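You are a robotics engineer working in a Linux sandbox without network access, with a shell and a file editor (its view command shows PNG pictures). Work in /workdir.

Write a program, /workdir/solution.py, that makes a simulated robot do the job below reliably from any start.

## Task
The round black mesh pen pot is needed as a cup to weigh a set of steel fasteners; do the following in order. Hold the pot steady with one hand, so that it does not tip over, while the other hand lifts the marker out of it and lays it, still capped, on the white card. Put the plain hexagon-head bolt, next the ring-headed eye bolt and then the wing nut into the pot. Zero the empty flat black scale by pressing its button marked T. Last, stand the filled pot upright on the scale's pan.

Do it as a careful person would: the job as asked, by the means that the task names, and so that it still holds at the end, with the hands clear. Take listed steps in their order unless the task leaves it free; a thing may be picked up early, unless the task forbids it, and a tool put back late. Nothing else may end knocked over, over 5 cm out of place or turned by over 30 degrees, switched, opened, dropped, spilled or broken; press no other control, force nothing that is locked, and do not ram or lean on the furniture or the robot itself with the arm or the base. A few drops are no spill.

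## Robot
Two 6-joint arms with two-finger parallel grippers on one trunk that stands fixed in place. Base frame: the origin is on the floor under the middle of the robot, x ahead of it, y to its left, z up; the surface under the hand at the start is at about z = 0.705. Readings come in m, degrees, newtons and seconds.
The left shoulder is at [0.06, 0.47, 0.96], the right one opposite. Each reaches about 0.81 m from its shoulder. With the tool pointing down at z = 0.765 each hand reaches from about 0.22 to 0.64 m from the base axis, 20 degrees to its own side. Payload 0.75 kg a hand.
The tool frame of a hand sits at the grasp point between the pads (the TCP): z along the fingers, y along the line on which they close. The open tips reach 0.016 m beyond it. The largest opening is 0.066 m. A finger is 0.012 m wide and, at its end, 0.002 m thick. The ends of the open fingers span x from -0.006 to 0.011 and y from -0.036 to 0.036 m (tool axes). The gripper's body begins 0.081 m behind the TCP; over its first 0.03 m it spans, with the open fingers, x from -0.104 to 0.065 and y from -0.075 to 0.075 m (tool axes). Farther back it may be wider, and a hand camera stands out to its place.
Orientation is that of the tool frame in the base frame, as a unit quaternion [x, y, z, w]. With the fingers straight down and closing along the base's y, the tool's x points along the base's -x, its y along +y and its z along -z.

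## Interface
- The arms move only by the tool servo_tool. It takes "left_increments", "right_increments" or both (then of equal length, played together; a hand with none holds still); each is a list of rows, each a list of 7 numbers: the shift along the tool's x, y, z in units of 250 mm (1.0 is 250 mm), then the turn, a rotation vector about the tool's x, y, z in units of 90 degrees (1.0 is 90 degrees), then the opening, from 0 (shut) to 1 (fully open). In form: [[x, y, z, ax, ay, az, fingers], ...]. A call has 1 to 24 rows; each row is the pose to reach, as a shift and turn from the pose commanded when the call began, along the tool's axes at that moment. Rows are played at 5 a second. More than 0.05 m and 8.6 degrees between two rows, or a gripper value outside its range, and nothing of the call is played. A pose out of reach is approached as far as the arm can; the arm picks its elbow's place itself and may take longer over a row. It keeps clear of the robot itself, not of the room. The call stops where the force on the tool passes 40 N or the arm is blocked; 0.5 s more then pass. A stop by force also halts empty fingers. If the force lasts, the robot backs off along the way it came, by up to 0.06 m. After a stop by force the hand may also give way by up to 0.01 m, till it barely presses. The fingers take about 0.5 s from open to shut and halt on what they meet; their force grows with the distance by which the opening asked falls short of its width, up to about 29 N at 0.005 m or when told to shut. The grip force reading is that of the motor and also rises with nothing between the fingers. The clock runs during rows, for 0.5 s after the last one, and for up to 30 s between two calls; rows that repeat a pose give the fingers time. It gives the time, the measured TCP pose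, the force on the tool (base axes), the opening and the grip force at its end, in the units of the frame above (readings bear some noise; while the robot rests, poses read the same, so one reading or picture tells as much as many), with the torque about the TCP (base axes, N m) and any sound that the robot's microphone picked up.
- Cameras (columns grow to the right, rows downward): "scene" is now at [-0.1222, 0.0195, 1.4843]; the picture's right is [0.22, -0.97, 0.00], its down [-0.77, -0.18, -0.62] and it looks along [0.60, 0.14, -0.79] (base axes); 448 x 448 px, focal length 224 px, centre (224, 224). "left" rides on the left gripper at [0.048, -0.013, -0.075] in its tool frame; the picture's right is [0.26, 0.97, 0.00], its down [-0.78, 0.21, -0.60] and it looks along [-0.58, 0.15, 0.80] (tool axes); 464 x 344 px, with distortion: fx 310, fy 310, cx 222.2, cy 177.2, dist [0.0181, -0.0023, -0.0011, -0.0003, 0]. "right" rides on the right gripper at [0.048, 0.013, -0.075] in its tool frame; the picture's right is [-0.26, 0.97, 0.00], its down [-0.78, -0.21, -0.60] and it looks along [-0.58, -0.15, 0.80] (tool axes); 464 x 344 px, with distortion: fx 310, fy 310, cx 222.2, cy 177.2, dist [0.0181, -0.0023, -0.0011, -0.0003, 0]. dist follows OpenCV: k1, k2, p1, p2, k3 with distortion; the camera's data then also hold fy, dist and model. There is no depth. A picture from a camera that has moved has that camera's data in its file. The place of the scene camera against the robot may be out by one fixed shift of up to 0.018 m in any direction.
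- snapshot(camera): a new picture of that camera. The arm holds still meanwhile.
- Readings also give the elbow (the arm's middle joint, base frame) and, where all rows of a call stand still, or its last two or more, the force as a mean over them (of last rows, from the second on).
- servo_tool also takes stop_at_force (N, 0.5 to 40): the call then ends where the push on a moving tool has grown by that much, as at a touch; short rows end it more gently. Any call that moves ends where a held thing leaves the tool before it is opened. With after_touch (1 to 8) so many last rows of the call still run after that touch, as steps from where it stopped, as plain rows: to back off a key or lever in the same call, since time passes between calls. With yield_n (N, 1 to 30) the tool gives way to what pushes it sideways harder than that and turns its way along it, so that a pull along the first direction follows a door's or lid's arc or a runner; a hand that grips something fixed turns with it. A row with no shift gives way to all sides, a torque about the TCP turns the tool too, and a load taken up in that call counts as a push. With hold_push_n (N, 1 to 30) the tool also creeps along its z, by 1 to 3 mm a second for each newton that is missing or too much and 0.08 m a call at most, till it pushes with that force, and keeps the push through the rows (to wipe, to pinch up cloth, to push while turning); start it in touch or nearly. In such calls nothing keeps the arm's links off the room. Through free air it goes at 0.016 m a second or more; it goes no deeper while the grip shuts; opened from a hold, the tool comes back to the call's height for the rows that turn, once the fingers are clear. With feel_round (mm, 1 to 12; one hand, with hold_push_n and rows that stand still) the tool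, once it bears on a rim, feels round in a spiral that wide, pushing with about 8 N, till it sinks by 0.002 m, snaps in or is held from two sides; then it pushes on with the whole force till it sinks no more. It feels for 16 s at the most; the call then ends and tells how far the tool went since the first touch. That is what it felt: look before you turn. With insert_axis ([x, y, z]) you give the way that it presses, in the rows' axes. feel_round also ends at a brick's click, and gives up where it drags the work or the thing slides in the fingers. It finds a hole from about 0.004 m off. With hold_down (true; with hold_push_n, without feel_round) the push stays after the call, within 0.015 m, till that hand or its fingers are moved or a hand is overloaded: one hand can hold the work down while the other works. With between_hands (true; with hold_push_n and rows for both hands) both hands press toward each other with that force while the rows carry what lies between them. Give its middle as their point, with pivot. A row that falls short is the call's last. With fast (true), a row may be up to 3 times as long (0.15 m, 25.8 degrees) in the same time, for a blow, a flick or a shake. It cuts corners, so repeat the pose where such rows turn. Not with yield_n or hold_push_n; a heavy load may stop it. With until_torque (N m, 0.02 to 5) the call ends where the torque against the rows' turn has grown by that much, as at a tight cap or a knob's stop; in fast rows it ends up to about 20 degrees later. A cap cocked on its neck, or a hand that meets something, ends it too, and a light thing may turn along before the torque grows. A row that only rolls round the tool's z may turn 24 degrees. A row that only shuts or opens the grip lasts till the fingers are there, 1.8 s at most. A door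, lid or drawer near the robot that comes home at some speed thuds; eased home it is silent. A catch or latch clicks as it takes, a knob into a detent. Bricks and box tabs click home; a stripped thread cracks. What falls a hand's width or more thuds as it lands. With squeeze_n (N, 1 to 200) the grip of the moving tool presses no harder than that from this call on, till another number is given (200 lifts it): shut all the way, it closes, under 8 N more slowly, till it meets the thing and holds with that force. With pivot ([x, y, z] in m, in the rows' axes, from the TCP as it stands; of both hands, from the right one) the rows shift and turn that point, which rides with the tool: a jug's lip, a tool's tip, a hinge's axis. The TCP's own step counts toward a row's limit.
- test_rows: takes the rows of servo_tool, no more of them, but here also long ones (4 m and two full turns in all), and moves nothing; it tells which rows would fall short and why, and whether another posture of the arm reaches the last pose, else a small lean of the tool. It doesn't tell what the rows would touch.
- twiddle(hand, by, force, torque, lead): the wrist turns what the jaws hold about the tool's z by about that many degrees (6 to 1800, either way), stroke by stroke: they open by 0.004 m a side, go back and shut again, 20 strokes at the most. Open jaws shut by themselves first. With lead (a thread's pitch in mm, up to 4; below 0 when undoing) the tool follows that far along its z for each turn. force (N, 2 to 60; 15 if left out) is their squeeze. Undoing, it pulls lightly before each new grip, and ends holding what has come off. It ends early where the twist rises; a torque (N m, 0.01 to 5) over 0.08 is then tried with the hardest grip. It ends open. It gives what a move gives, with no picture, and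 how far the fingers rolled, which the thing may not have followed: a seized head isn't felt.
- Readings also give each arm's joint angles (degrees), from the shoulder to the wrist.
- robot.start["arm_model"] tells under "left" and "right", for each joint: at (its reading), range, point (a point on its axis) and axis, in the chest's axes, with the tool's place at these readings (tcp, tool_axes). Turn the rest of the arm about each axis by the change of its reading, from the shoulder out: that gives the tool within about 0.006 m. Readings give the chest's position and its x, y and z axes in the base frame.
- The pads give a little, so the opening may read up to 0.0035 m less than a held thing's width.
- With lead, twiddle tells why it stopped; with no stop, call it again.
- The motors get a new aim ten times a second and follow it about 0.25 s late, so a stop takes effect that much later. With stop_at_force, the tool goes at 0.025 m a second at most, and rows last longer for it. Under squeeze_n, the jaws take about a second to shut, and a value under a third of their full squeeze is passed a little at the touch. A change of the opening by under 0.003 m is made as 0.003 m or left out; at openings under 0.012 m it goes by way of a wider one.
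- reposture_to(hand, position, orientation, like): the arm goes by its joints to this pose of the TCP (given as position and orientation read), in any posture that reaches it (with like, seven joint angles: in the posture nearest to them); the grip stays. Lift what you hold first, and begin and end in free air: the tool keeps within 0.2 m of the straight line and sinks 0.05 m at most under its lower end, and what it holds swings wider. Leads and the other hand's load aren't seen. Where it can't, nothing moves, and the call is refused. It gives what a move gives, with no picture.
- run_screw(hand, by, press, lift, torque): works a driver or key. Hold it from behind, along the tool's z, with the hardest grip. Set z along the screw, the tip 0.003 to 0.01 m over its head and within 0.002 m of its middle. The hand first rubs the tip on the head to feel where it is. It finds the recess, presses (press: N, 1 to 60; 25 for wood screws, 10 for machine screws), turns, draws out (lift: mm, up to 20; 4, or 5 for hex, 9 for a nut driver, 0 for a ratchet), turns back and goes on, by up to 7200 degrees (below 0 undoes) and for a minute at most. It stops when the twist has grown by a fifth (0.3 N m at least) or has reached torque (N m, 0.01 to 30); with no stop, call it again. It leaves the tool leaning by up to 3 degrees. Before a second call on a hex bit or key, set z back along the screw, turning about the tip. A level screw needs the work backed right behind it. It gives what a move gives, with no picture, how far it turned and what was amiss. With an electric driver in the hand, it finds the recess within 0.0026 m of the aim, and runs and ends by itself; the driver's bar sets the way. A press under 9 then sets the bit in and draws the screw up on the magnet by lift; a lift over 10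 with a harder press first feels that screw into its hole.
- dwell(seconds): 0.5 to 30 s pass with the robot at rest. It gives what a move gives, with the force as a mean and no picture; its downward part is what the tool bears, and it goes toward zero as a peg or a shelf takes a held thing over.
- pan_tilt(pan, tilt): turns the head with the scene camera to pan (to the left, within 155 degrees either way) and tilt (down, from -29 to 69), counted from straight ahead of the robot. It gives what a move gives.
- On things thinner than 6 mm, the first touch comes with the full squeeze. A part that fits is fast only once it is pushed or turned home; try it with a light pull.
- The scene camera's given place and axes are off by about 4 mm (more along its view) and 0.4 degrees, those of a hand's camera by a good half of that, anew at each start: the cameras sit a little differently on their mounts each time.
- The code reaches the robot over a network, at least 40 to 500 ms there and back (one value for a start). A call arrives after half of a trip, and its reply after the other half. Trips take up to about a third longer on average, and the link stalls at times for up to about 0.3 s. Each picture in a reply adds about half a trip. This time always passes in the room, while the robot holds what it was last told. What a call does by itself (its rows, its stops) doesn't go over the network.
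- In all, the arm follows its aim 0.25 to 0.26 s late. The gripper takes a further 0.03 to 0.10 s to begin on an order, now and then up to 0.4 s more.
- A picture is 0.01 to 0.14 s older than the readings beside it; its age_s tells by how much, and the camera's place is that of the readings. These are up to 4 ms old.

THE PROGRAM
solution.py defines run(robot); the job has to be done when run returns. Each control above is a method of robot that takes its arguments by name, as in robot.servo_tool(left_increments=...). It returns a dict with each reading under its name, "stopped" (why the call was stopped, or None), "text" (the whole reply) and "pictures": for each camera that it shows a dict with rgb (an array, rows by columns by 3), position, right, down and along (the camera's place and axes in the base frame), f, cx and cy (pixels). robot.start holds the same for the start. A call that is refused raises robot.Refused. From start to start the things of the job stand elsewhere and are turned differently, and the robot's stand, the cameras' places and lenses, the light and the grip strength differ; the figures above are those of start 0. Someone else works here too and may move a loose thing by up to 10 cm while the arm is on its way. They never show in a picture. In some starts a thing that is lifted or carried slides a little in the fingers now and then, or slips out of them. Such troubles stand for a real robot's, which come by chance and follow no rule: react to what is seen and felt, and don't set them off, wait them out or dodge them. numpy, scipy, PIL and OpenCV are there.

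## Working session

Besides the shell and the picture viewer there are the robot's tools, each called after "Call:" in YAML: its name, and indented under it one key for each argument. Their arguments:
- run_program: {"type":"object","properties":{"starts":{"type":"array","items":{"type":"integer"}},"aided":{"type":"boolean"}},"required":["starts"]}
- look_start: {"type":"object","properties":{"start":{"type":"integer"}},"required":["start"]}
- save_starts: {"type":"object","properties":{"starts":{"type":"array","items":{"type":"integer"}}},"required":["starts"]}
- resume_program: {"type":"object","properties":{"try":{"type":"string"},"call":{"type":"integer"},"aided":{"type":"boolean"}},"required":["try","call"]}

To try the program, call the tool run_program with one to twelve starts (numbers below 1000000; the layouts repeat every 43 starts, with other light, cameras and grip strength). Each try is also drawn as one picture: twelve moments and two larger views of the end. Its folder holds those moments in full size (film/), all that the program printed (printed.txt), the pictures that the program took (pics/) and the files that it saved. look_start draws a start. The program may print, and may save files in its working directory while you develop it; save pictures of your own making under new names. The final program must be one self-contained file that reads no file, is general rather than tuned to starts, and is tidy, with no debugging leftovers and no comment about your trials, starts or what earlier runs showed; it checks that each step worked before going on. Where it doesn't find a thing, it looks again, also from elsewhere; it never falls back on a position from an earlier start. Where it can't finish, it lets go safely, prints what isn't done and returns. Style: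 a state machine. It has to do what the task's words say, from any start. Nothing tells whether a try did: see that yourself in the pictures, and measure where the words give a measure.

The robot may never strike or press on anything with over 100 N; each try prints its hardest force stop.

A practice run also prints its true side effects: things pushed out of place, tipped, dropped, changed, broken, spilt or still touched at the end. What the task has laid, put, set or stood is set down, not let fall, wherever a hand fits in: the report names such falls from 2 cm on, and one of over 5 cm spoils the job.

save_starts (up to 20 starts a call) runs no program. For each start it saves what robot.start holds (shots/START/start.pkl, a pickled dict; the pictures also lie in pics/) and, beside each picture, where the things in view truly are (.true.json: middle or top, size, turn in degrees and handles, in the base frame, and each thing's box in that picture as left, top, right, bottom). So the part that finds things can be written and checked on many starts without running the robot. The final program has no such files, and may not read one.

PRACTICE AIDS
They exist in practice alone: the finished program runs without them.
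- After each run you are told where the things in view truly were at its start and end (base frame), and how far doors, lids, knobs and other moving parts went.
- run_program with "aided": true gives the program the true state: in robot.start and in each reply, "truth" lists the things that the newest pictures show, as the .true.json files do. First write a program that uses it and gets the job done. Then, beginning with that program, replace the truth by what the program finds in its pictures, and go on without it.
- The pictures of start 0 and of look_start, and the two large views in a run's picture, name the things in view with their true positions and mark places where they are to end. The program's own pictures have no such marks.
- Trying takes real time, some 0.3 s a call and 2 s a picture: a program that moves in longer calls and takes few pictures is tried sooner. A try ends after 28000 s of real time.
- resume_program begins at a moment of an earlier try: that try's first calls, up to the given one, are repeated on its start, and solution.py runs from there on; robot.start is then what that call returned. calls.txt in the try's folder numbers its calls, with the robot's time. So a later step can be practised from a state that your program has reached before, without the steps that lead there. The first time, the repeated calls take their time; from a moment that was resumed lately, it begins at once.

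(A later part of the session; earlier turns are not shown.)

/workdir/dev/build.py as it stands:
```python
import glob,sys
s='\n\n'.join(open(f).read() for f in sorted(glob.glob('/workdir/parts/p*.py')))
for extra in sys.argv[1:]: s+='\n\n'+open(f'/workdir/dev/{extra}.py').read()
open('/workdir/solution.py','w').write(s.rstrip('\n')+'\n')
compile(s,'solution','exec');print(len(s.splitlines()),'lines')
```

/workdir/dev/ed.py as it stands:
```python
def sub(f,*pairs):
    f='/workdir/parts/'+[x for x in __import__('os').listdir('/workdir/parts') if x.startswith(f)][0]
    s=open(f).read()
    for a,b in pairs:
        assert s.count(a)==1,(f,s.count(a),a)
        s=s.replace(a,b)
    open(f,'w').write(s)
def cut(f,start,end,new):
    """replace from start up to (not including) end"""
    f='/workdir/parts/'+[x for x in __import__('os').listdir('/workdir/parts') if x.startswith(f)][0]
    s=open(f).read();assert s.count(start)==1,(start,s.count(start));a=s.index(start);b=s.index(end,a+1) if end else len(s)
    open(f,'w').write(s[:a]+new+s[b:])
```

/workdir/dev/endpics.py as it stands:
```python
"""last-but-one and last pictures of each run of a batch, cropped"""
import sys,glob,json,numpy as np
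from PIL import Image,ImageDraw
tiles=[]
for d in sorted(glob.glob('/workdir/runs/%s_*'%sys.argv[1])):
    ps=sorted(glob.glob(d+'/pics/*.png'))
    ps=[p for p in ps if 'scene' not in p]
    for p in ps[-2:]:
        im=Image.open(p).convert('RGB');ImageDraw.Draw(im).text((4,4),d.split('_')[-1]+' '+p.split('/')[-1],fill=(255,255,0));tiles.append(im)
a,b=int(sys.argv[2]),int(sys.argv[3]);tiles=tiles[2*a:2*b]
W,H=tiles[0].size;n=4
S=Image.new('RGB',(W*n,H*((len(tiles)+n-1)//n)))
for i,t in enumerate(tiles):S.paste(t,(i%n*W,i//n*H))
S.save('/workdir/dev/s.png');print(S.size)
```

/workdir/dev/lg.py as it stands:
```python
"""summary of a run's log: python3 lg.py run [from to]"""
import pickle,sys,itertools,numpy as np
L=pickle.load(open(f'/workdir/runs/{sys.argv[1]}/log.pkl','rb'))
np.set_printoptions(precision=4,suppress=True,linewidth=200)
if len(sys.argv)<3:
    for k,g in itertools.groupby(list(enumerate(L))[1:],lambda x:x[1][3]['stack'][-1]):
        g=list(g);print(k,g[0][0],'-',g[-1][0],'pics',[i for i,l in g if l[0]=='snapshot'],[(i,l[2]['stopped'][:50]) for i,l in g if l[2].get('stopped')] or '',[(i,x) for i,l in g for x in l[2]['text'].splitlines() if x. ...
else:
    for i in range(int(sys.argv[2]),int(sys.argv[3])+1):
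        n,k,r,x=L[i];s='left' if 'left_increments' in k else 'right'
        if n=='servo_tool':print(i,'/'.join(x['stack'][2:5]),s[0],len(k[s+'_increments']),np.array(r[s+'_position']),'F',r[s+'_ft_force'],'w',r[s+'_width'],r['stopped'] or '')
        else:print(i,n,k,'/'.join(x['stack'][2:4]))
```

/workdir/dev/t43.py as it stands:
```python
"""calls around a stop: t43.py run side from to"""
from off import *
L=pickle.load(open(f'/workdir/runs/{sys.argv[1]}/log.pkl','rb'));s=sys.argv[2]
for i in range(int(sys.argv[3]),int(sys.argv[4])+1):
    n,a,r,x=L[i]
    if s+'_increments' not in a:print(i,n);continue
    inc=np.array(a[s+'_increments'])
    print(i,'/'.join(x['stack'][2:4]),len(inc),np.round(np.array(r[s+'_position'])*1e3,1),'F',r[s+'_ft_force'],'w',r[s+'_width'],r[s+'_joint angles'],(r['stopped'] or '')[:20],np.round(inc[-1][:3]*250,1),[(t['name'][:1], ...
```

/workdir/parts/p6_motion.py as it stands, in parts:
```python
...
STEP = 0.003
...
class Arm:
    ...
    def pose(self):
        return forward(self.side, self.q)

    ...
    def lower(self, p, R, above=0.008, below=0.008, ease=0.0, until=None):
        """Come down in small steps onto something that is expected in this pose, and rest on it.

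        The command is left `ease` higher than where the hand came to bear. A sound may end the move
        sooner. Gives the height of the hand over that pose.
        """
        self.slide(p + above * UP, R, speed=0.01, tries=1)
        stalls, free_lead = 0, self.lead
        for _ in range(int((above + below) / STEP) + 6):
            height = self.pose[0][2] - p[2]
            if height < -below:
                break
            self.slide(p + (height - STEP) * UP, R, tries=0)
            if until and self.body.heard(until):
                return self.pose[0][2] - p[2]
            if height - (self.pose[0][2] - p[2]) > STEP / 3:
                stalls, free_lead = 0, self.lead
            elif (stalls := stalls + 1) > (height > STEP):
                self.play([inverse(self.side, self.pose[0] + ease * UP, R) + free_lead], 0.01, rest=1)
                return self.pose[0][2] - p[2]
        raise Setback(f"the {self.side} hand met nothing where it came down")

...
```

View /workdir/dev/s.png

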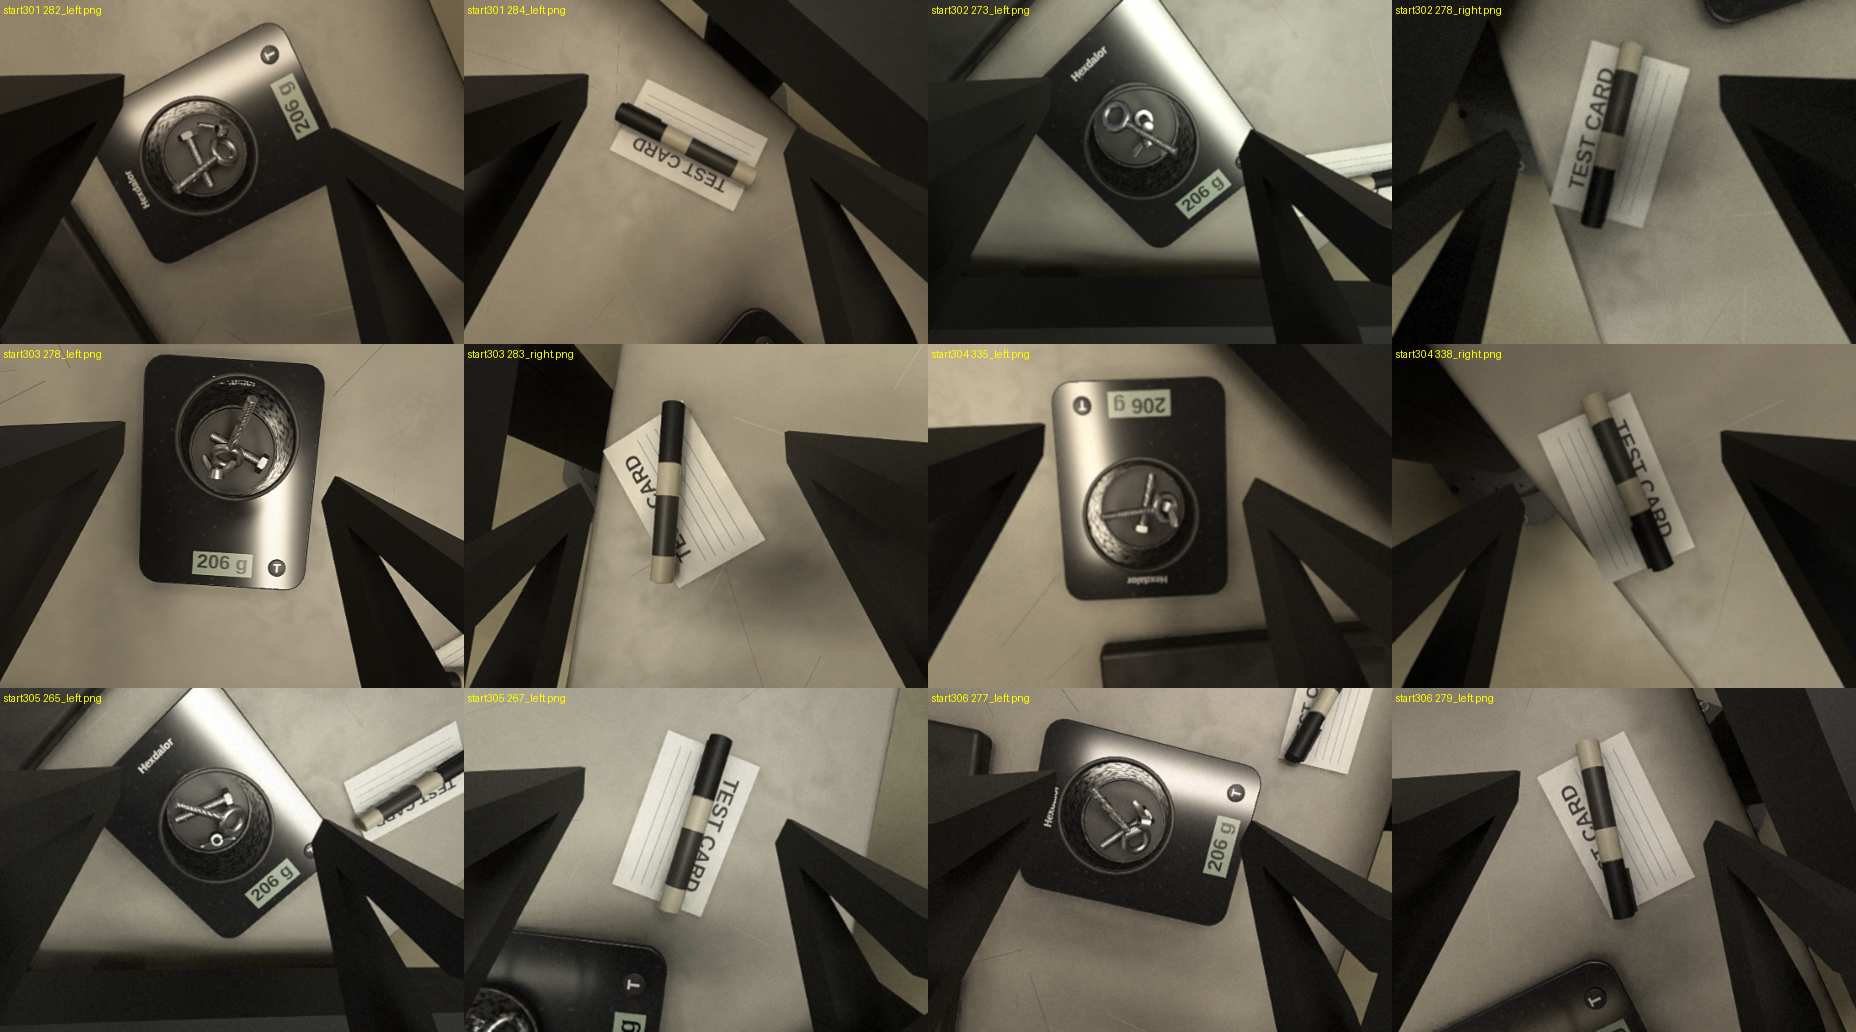

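```bash
cd /workdir/dev; python3 endpics.py 024 6 12; python3 lg.py 024_start303 | tail -12; python3 lg.py 024_start304 | tail -14; python3 lg.py 024_start312 | tail -18
```

```text
(1856, 1032)
pick_fastener 120 - 130 pics [122]  
insert_fastener 131 - 141 pics [134, 135, 139]  
check_fastener 142 - 143 pics [143]  
find_fastener 144 - 145 pics [145]  
pick_fastener 146 - 159 pics [149]  
insert_fastener 160 - 170 pics [162, 167]  
check_fastener 171 - 172 pics [172]  
zero_scale 173 - 207 pics [175, 176, 178, 182, 197, 200]  [(205, 'heard: click')]
weigh_pot 208 - 239 pics [210, 215, 227, 228]  
check_pot 240 - 241 pics [241]  
check_marker 242 - 245 pics [245]  
leave 246 - 246 pics []  
insert_fastener 159 - 172 pics [163, 170]  
check_fastener 173 - 176 pics [176]  
find_fastener 177 - 178 pics [178]  
pick_fastener 179 - 193 pics [182]  
insert_fastener 194 - 206 pics [197, 204]  
check_fastener 207 - 230 pics [208, 211, 213, 216, 221, 225, 227, 230]  
zero_scale 231 - 241 pics [232, 235]  [(239, 'heard: click')]
weigh_pot 242 - 253 pics [243, 246] [(253, 'stopped in row 4 (left hand): the held thing left ')] 
carefully 254 - 256 pics []  
check_pot 257 - 260 pics [258, 260]  
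weigh_pot 261 - 291 pics [262, 266, 280]  
check_pot 292 - 293 pics [293]  
check_marker 294 - 296 pics [296]  
leave 297 - 297 pics []  
insert_fastener 129 - 139 pics [131, 136]  
check_fastener 140 - 142 pics [142]  
find_fastener 143 - 145 pics [145]  
pick_fastener 146 - 160 pics [148]  
insert_fastener 161 - 172 pics [166, 169]  
check_fastener 173 - 192 pics [175, 176, 178, 180, 182, 184, 186, 188, 190, 192]  
find_fastener 193 - 194 pics [194]  
pick_fastener 195 - 205 pics [198]  
carefully 206 - 206 pics []  
find_fastener 207 - 208 pics [208]  
pick_fastener 209 - 220 pics [211]  
insert_fastener 221 - 233 pics [226, 230]  
check_fastener 234 - 235 pics [235]  
zero_scale 236 - 246 pics [237, 240]  [(244, 'heard: click')]
weigh_pot 247 - 276 pics [248, 253, 266]  
check_pot 277 - 278 pics [278]  
check_marker 279 - 282 pics [282]  
leave 283 - 283 pics []  
```

View /workdir/dev/s.png

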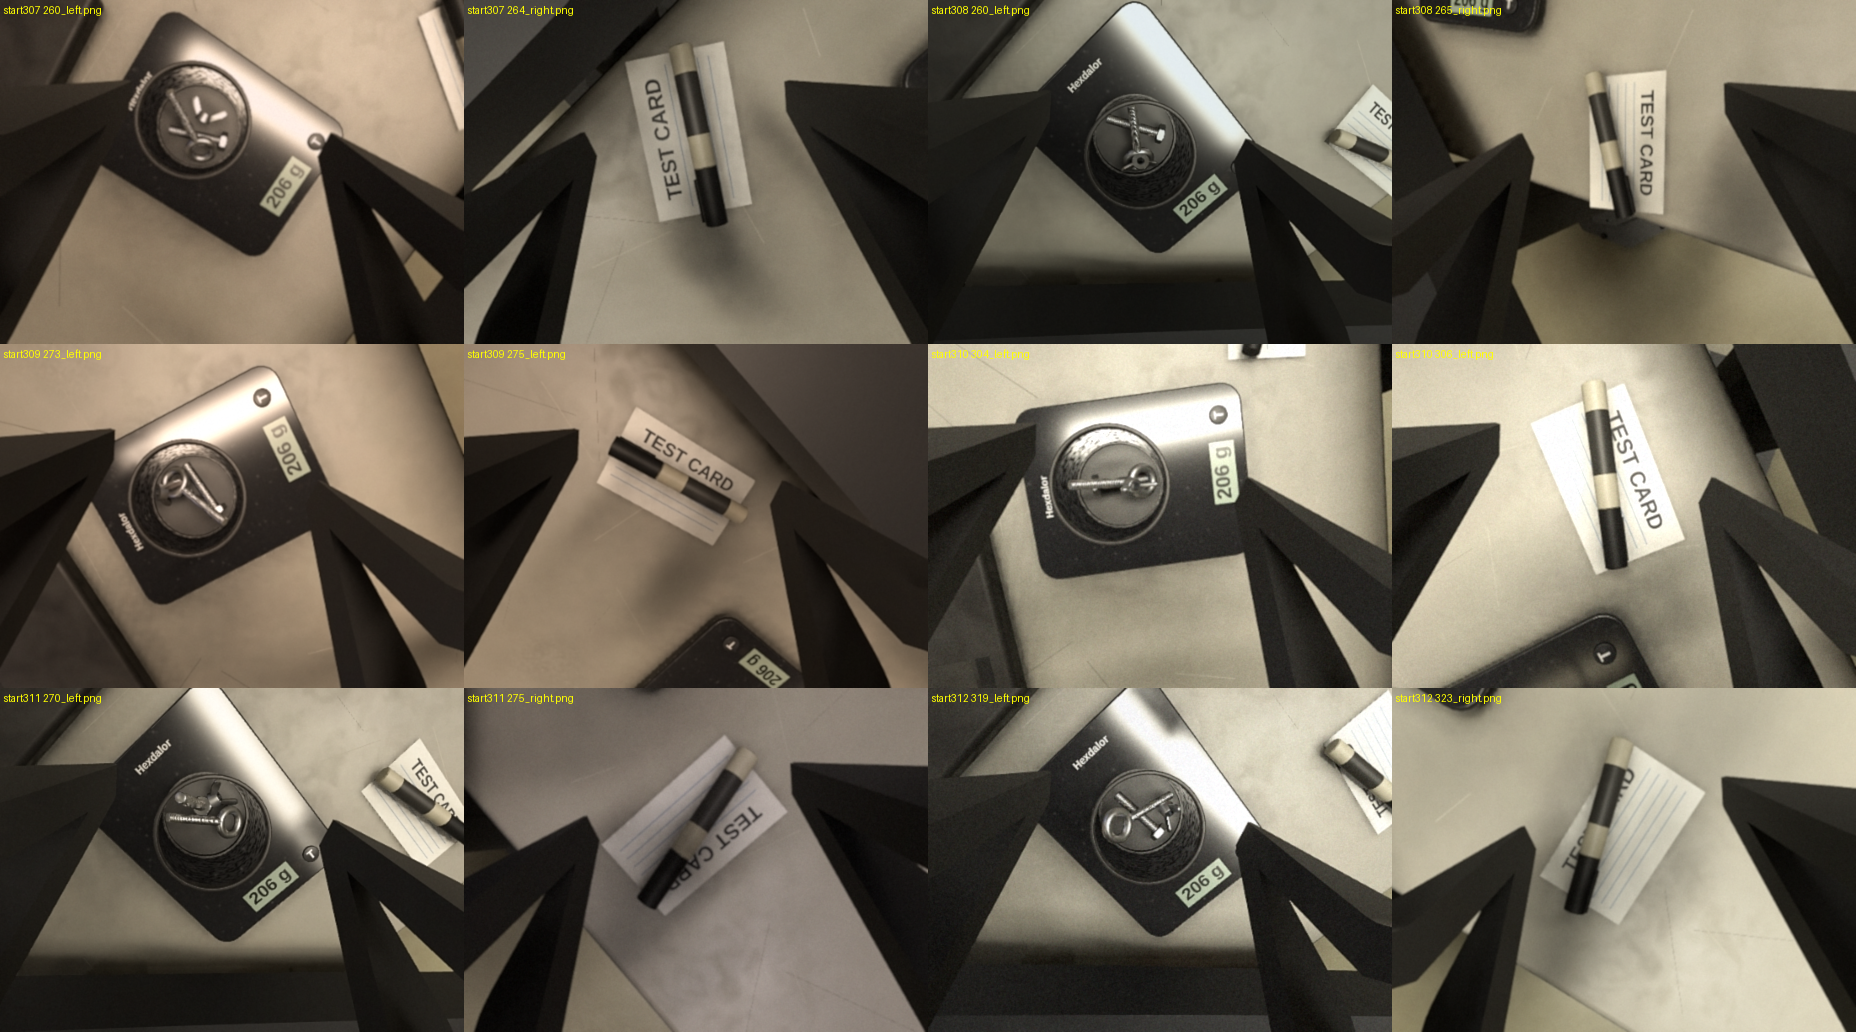

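```bash
cd /workdir/dev; python3 t43.py 024_start303 left 173 207 | cut -c1-200; python3 t43.py 024_start304 left 242 257 | cut -c1-200; python3 pics.py 024_start303 3 1 175 176 178 182 197 200
```

```text
173 servo_tool
174 route/go 16 [443.7 179.3 957. ] F [-9.8, 5.8, 0.9] w 0.0657 [25.1, 10.3, 0.0, 108.2, 51.1, 40.3, 78.3]  [-133.4 -254.   128. ] []
175 snapshot
176 snapshot
177 route/go 8 [418.7  56.1 945.1] F [-10.2, 14.4, -3.0] w 0.0657 [51.0, 27.2, 0.0, 75.6, -6.0, 58.2, 134.6]  [88.7 34.9 86. ] []
178 snapshot
179 route/go 22 [383.2  70.2 832.3] F [-11.2, 12.3, 0.8] w 0.0 [50.8, 38.9, 0.0, 75.5, 0.8, 63.8, -10.1]  [-28.5  69.8  93.1] []
180 approach/zero_scale 6 [386.3  71.4 785.9] F [0.2, -2.0, 4.7] w 0.0 [50.5, 44.0, 0.0, 75.8, 0.5, 59.3, -10.3]  [ 3.5  2.5 50.3] []
181 approach/zero_scale 3 [385.7  73.9 782.8] F [2.2, -3.2, 4.6] w 0.0 [50.5, 44.0, 0.0, 76.4, 0.1, 58.8, -10.2]  [ 1.9 -0.6  3. ] []
182 snapshot
183 lower/zero_scale 6 [382.6  75.  747.7] F [-8.1, 11.2, 5.3] w 0.0 [50.6, 47.8, 0.0, 76.7, 0.4, 55.4, -10.1]  [ 0.4 -1.3 32.7] []
184 lower/zero_scale 5 [384.6  73.1 749.3] F [1.9, -2.9, -6.3] w 0.0 [50.6, 47.8, 0.0, 76.3, 0.5, 55.3, -10.1]  [ -9.8   1.9 -21.3] []
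185 lower/zero_scale 4 [386.1  71.9 749.5] F [-3.3, 4.7, 3.5] w 0.0 [50.6, 47.8, 0.0, 76.3, 0.3, 54.8, -10.1]  [ 6.4 -1.  17.2] []
186 lower/zero_scale 3 [386.4  71.5 749. ] F [-5.2, 5.5, 3.8] w 0.0 [50.6, 47.9, 0.0, 76.3, 0.3, 54.6, -10.1]  [ 1.9 -0.6  3. ] []
187 zero_scale 4 [386.9  70.6 751.6] F [-4.5, 4.7, -4.1] w 0.0 [50.6, 47.9, 0.0, 75.7, 0.3, 55.4, -10.1]  [ -9.9   2.3 -20.1] []
188 zero_scale 2 [387.2  70.3 752.1] F [-3.4, 3.0, -4.0] w 0.0 [50.6, 47.8, 0.0, 75.6, 0.3, 55.4, -10.1]  [0.1 0.  1.5] []
189 zero_scale 2 [387.5  70.  752.5] F [-4.3, 5.6, -1.5] w 0.0 [50.6, 47.8, 0.0, 75.6, 0.3, 55.4, -10.1]  [0.1 0.  1.5] []
190 zero_scale 2 [387.8  69.8 752.7] F [-3.0, 3.4, -0.9] w 0.0 [50.6, 47.8, 0.0, 75.5, 0.3, 55.4, -10.1]  [0.1 0.  1.5] []
191 zero_scale 2 [389.1  68.4 753.1] F [-1.3, 1.1, -1.0] w 0.0 [50.6, 47.8, 0.0, 75.5, 0.4, 54.9, -10.1]  [0.1 0.  1.5] []
192 zero_scale 2 [389.6  67.9 753.2] F [0.4, -1.6, 0.3] w 0.0 [50.6, 47.8, 0.0, 75.5, 0.4, 54.8, -10.1]  [0.1 0.  1.5] []
193 zero_scale 2 [389.7  67.7 753.1] F [-4.5, 4.4, 1.1] w 0.0 [50.6, 47.8, 0.0, 75.5, 0.4, 54.8, -10.1]  [0.1 0.  1.5] []
194 zero_scale 2 [390.4  66.5 753.1] F [2.3, -3.4, 1.1] w 0.0 [50.5, 47.8, 0.0, 75.5, 0.4, 54.3, -10.1]  [0.1 0.  3. ] []
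195 rise/zero_scale 8 [385.1  73.8 820.4] F [6.1, -5.6, -8.0] w 0.0 [50.6, 40.2, 0.0, 75.6, 0.2, 63.3, -10.3]  [  0.6  -0.9 -83.9] []
196 route/go 18 [462.3 126.7 943. ] F [9.6, -13.5, -2.1] w 0.066 [50.3, 29.8, 0.0, 74.1, -28.9, 69.4, -113.8]  [   8.2   95.3 -122.1] []
197 snapshot
198 route/go 18 [387.3  70.8 834.5] F [-1.9, 2.8, 5.9] w 0.0 [50.6, 39.1, 0.0, 74.7, 0.2, 64.3, -10.2]  [-134.9   58.4   66.9] []
199 approach/zero_scale 6 [385.   70.1 780.7] F [-4.7, 6.3, 4.7] w 0.0 [50.7, 44.9, 0.0, 75.2, 0.7, 59.5, -10.2]  [ 3.3 -1.3 52.4] []
200 snapshot
201 lower/zero_scale 6 [385.4  70.6 752.7] F [1.6, -3.0, 5.4] w 0.0 [50.6, 47.5, 0.0, 76.2, 0.8, 55.2, -10.4]  [ 3.3  1.7 30.5] []
202 lower/zero_scale 3 [385.   72.5 750.5] F [2.8, -3.1, 4.7] w 0.0 [50.6, 47.5, 0.0, 76.6, 0.4, 54.9, -10.4]  [2.1 0.7 2. ] []
203 lower/zero_scale 3 [384.3  75.6 745.3] F [-7.8, 10.0, 3.2] w 0.0 [50.6, 48.1, 0.0, 76.7, 0.0, 55.0, -10.3]  [0.8 0.3 3. ] []
204 lower/zero_scale 3 [383.9  75.2 742.7] F [-7.6, 9.2, 5.4] w 0.0 [50.6, 48.4, 0.0, 76.6, 0.2, 54.6, -10.1]  [-2.3 -0.6  3. ] []
205 lower/zero_scale 3 [384.6  73.4 740.4] F [-9.6, 11.8, 6.5] w 0.0 [50.5, 48.8, 0.0, 76.4, 0.8, 54.2, -10.1]  [-2.1 -0.   3. ] []
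206 zero_scale 2 [384.7  73.4 739.4] F [-11.9, 13.5, 10.3] w 0.0 [50.5, 48.9, 0.0, 76.3, 0.8, 54.1, -10.1]  [0. 0. 3.] []
207 rise/zero_scale 10 [384.9  69.8 820.1] F [-0.6, 1.8, -8.3] w 0.0 [50.9, 40.6, 0.0, 74.9, 0.2, 63.4, -9.7]  [ -10.4    0.2 -105.6] []
242 route/go 20 [357.2  46.9 891.4] F [-3.0, 3.5, -5.2] w 0.066 [45.0, 26.4, 0.0, 91.9, 36.3, 48.8, 89.3]  [-91.8  30.3 -70. ] []
243 snapshot
244 route/go 8 [396.   41.6 885. ] F [-16.7, 21.7, -3.5] w 0.0281 [50.5, 43.0, 0.0, 57.6, 3.8, 79.2, 136.6]  [-21.5 -26.9  17.7] []
245 approach/pinch 5 [394.8  40.3 850.5] F [4.8, -5.9, 5.7] w 0.0281 [50.7, 45.6, 0.0, 59.4, 4.0, 75.4, 136.2]  [-1.6  0.6 37.5] []
246 snapshot
247 pinch/carry_pot 4 [393.7  40.4 829.2] F [5.1, -5.3, 5.8] w 0.0281 [50.7, 47.0, 0.0, 61.1, 4.3, 72.4, 136.2]  [-1.7 -1.1 23.1] []
248 pinch/carry_pot 6 [394.6  40.3 799.1] F [0.0, 0.9, 4.9] w 0.0281 [50.7, 50.0, 0.0, 61.4, 4.1, 69.6, 136.7]  [-1.7 -3.3 29.9] []
249 pinch/carry_pot 2 [394.5  40.4 798.5] F [-6.9, 9.4, 2.6] w 0.0281 [50.7, 50.0, 0.0, 61.4, 4.1, 69.6, 136.7]  [ 0.5 -0.3 -2. ] []
250 grip/pinch 4 [394.   40.3 797.1] F [-5.9, 4.8, 1.5] w 0.0029 [50.7, 50.0, 0.0, 61.6, 4.2, 69.2, 136.7]  [-0.  0. -0.] []
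251 grip/pinch 4 [394.1  40.3 797.1] F [-4.1, 6.4, 2.1] w 0.0025 [50.7, 50.1, 0.0, 61.6, 4.2, 69.3, 136.7]  [ 0.  0. -0.] []
252 carry_pot/weigh_pot 9 [390.4  44.7 826.7] F [-0.2, -0.4, -10.0] w 0.0025 [50.7, 47.6, 0.0, 60.3, 4.2, 74.6, 136.5]  [  3.9   2.7 -55.3] []
253 carry_pot/weigh_pot 4 [395.   39.3 846.4] F [-9.0, 9.6, -1.8] w 0.0 [50.7, 46.6, 0.0, 58.3, 4.1, 76.0, 136.5] stopped in row 4 (le [  3.8  -1.6 -13.3] []
254 recover/carefully 4 [395.1  39.2 846.5] F [-7.6, 9.3, -1.1] w 0.0 [50.7, 46.6, 0.0, 58.3, 4.1, 76.0, 136.5]  [ 0. -0.  0.] []
255 release/recover 4 [395.2  39.2 846.6] F [-3.5, 4.6, 0.7] w 0.0199 [50.7, 46.6, 0.0, 58.2, 4.1, 76.0, 136.5]  [-0.  0. -0.] []
256 rise/recover 5 [392.5  42.2 868.2] F [-2.7, 2.8, -8.1] w 0.0199 [50.7, 45.1, 0.0, 56.9, 4.1, 79.7, 136.7]  [  2.7   1.8 -40.9] []
257 route/go 22 [315.1 207.  953.6] F [14.0, -12.7, -1.9] w 0.0658 [42.2, 24.6, 0.0, 81.6, 6.9, 104.4, -14.0]  [-162.3   95.6  -76.3] []
```

View /workdir/dev/s.png

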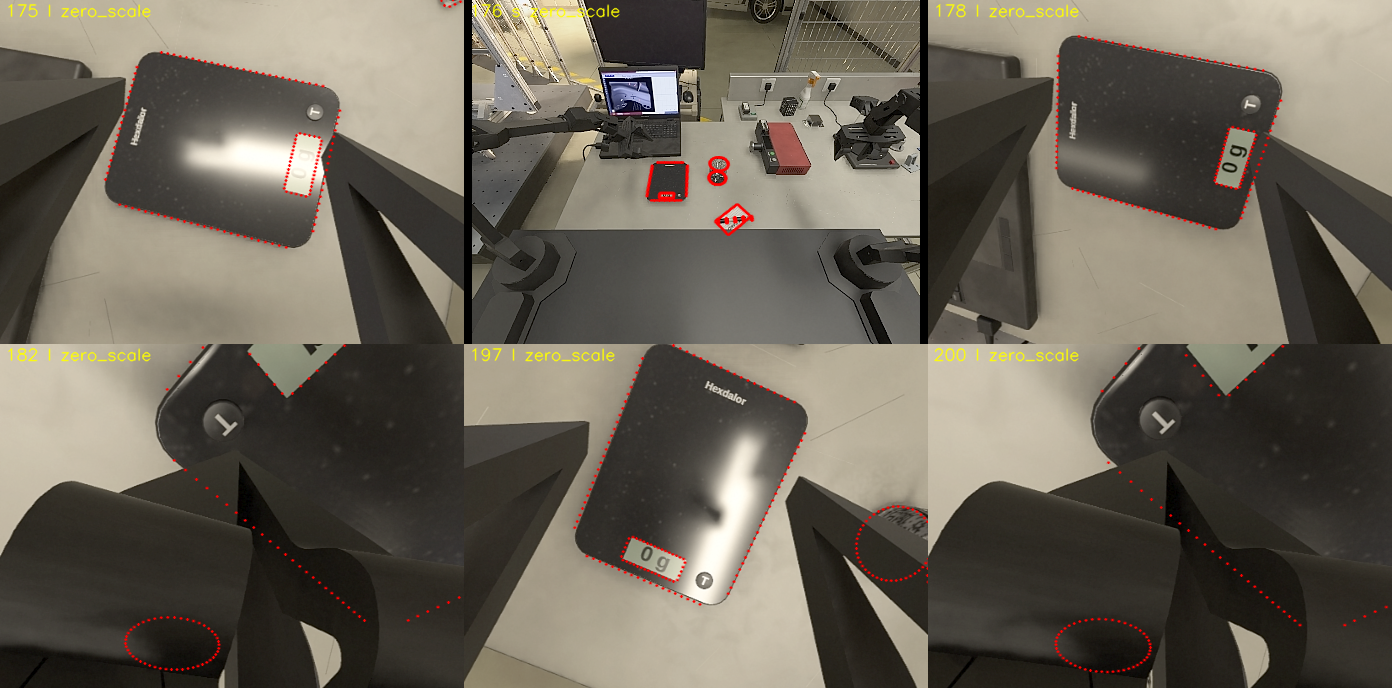

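```bash
cd /workdir/dev; python3 - <<'E'
from ed import *
sub('p6',("elif (stalls := stalls + 1) > (height > STEP):","elif (stalls := stalls + 1) > np.clip(height // STEP, 0, 2):"),
 ("""        The command is left `ease` higher than where the hand came to bear. A sound may end the move
        sooner. Gives the height of the hand over that pose.
""","""        The higher over that pose the hand stalls, the more often it has to, since the joints may stick.
        The command is left `ease` higher than where the hand came to bear. A sound may end the move
        sooner. Gives the height of the hand over that pose.
"""))
E
cd ..; python3 dev/build.py harness
```

```text
2405 lines
```

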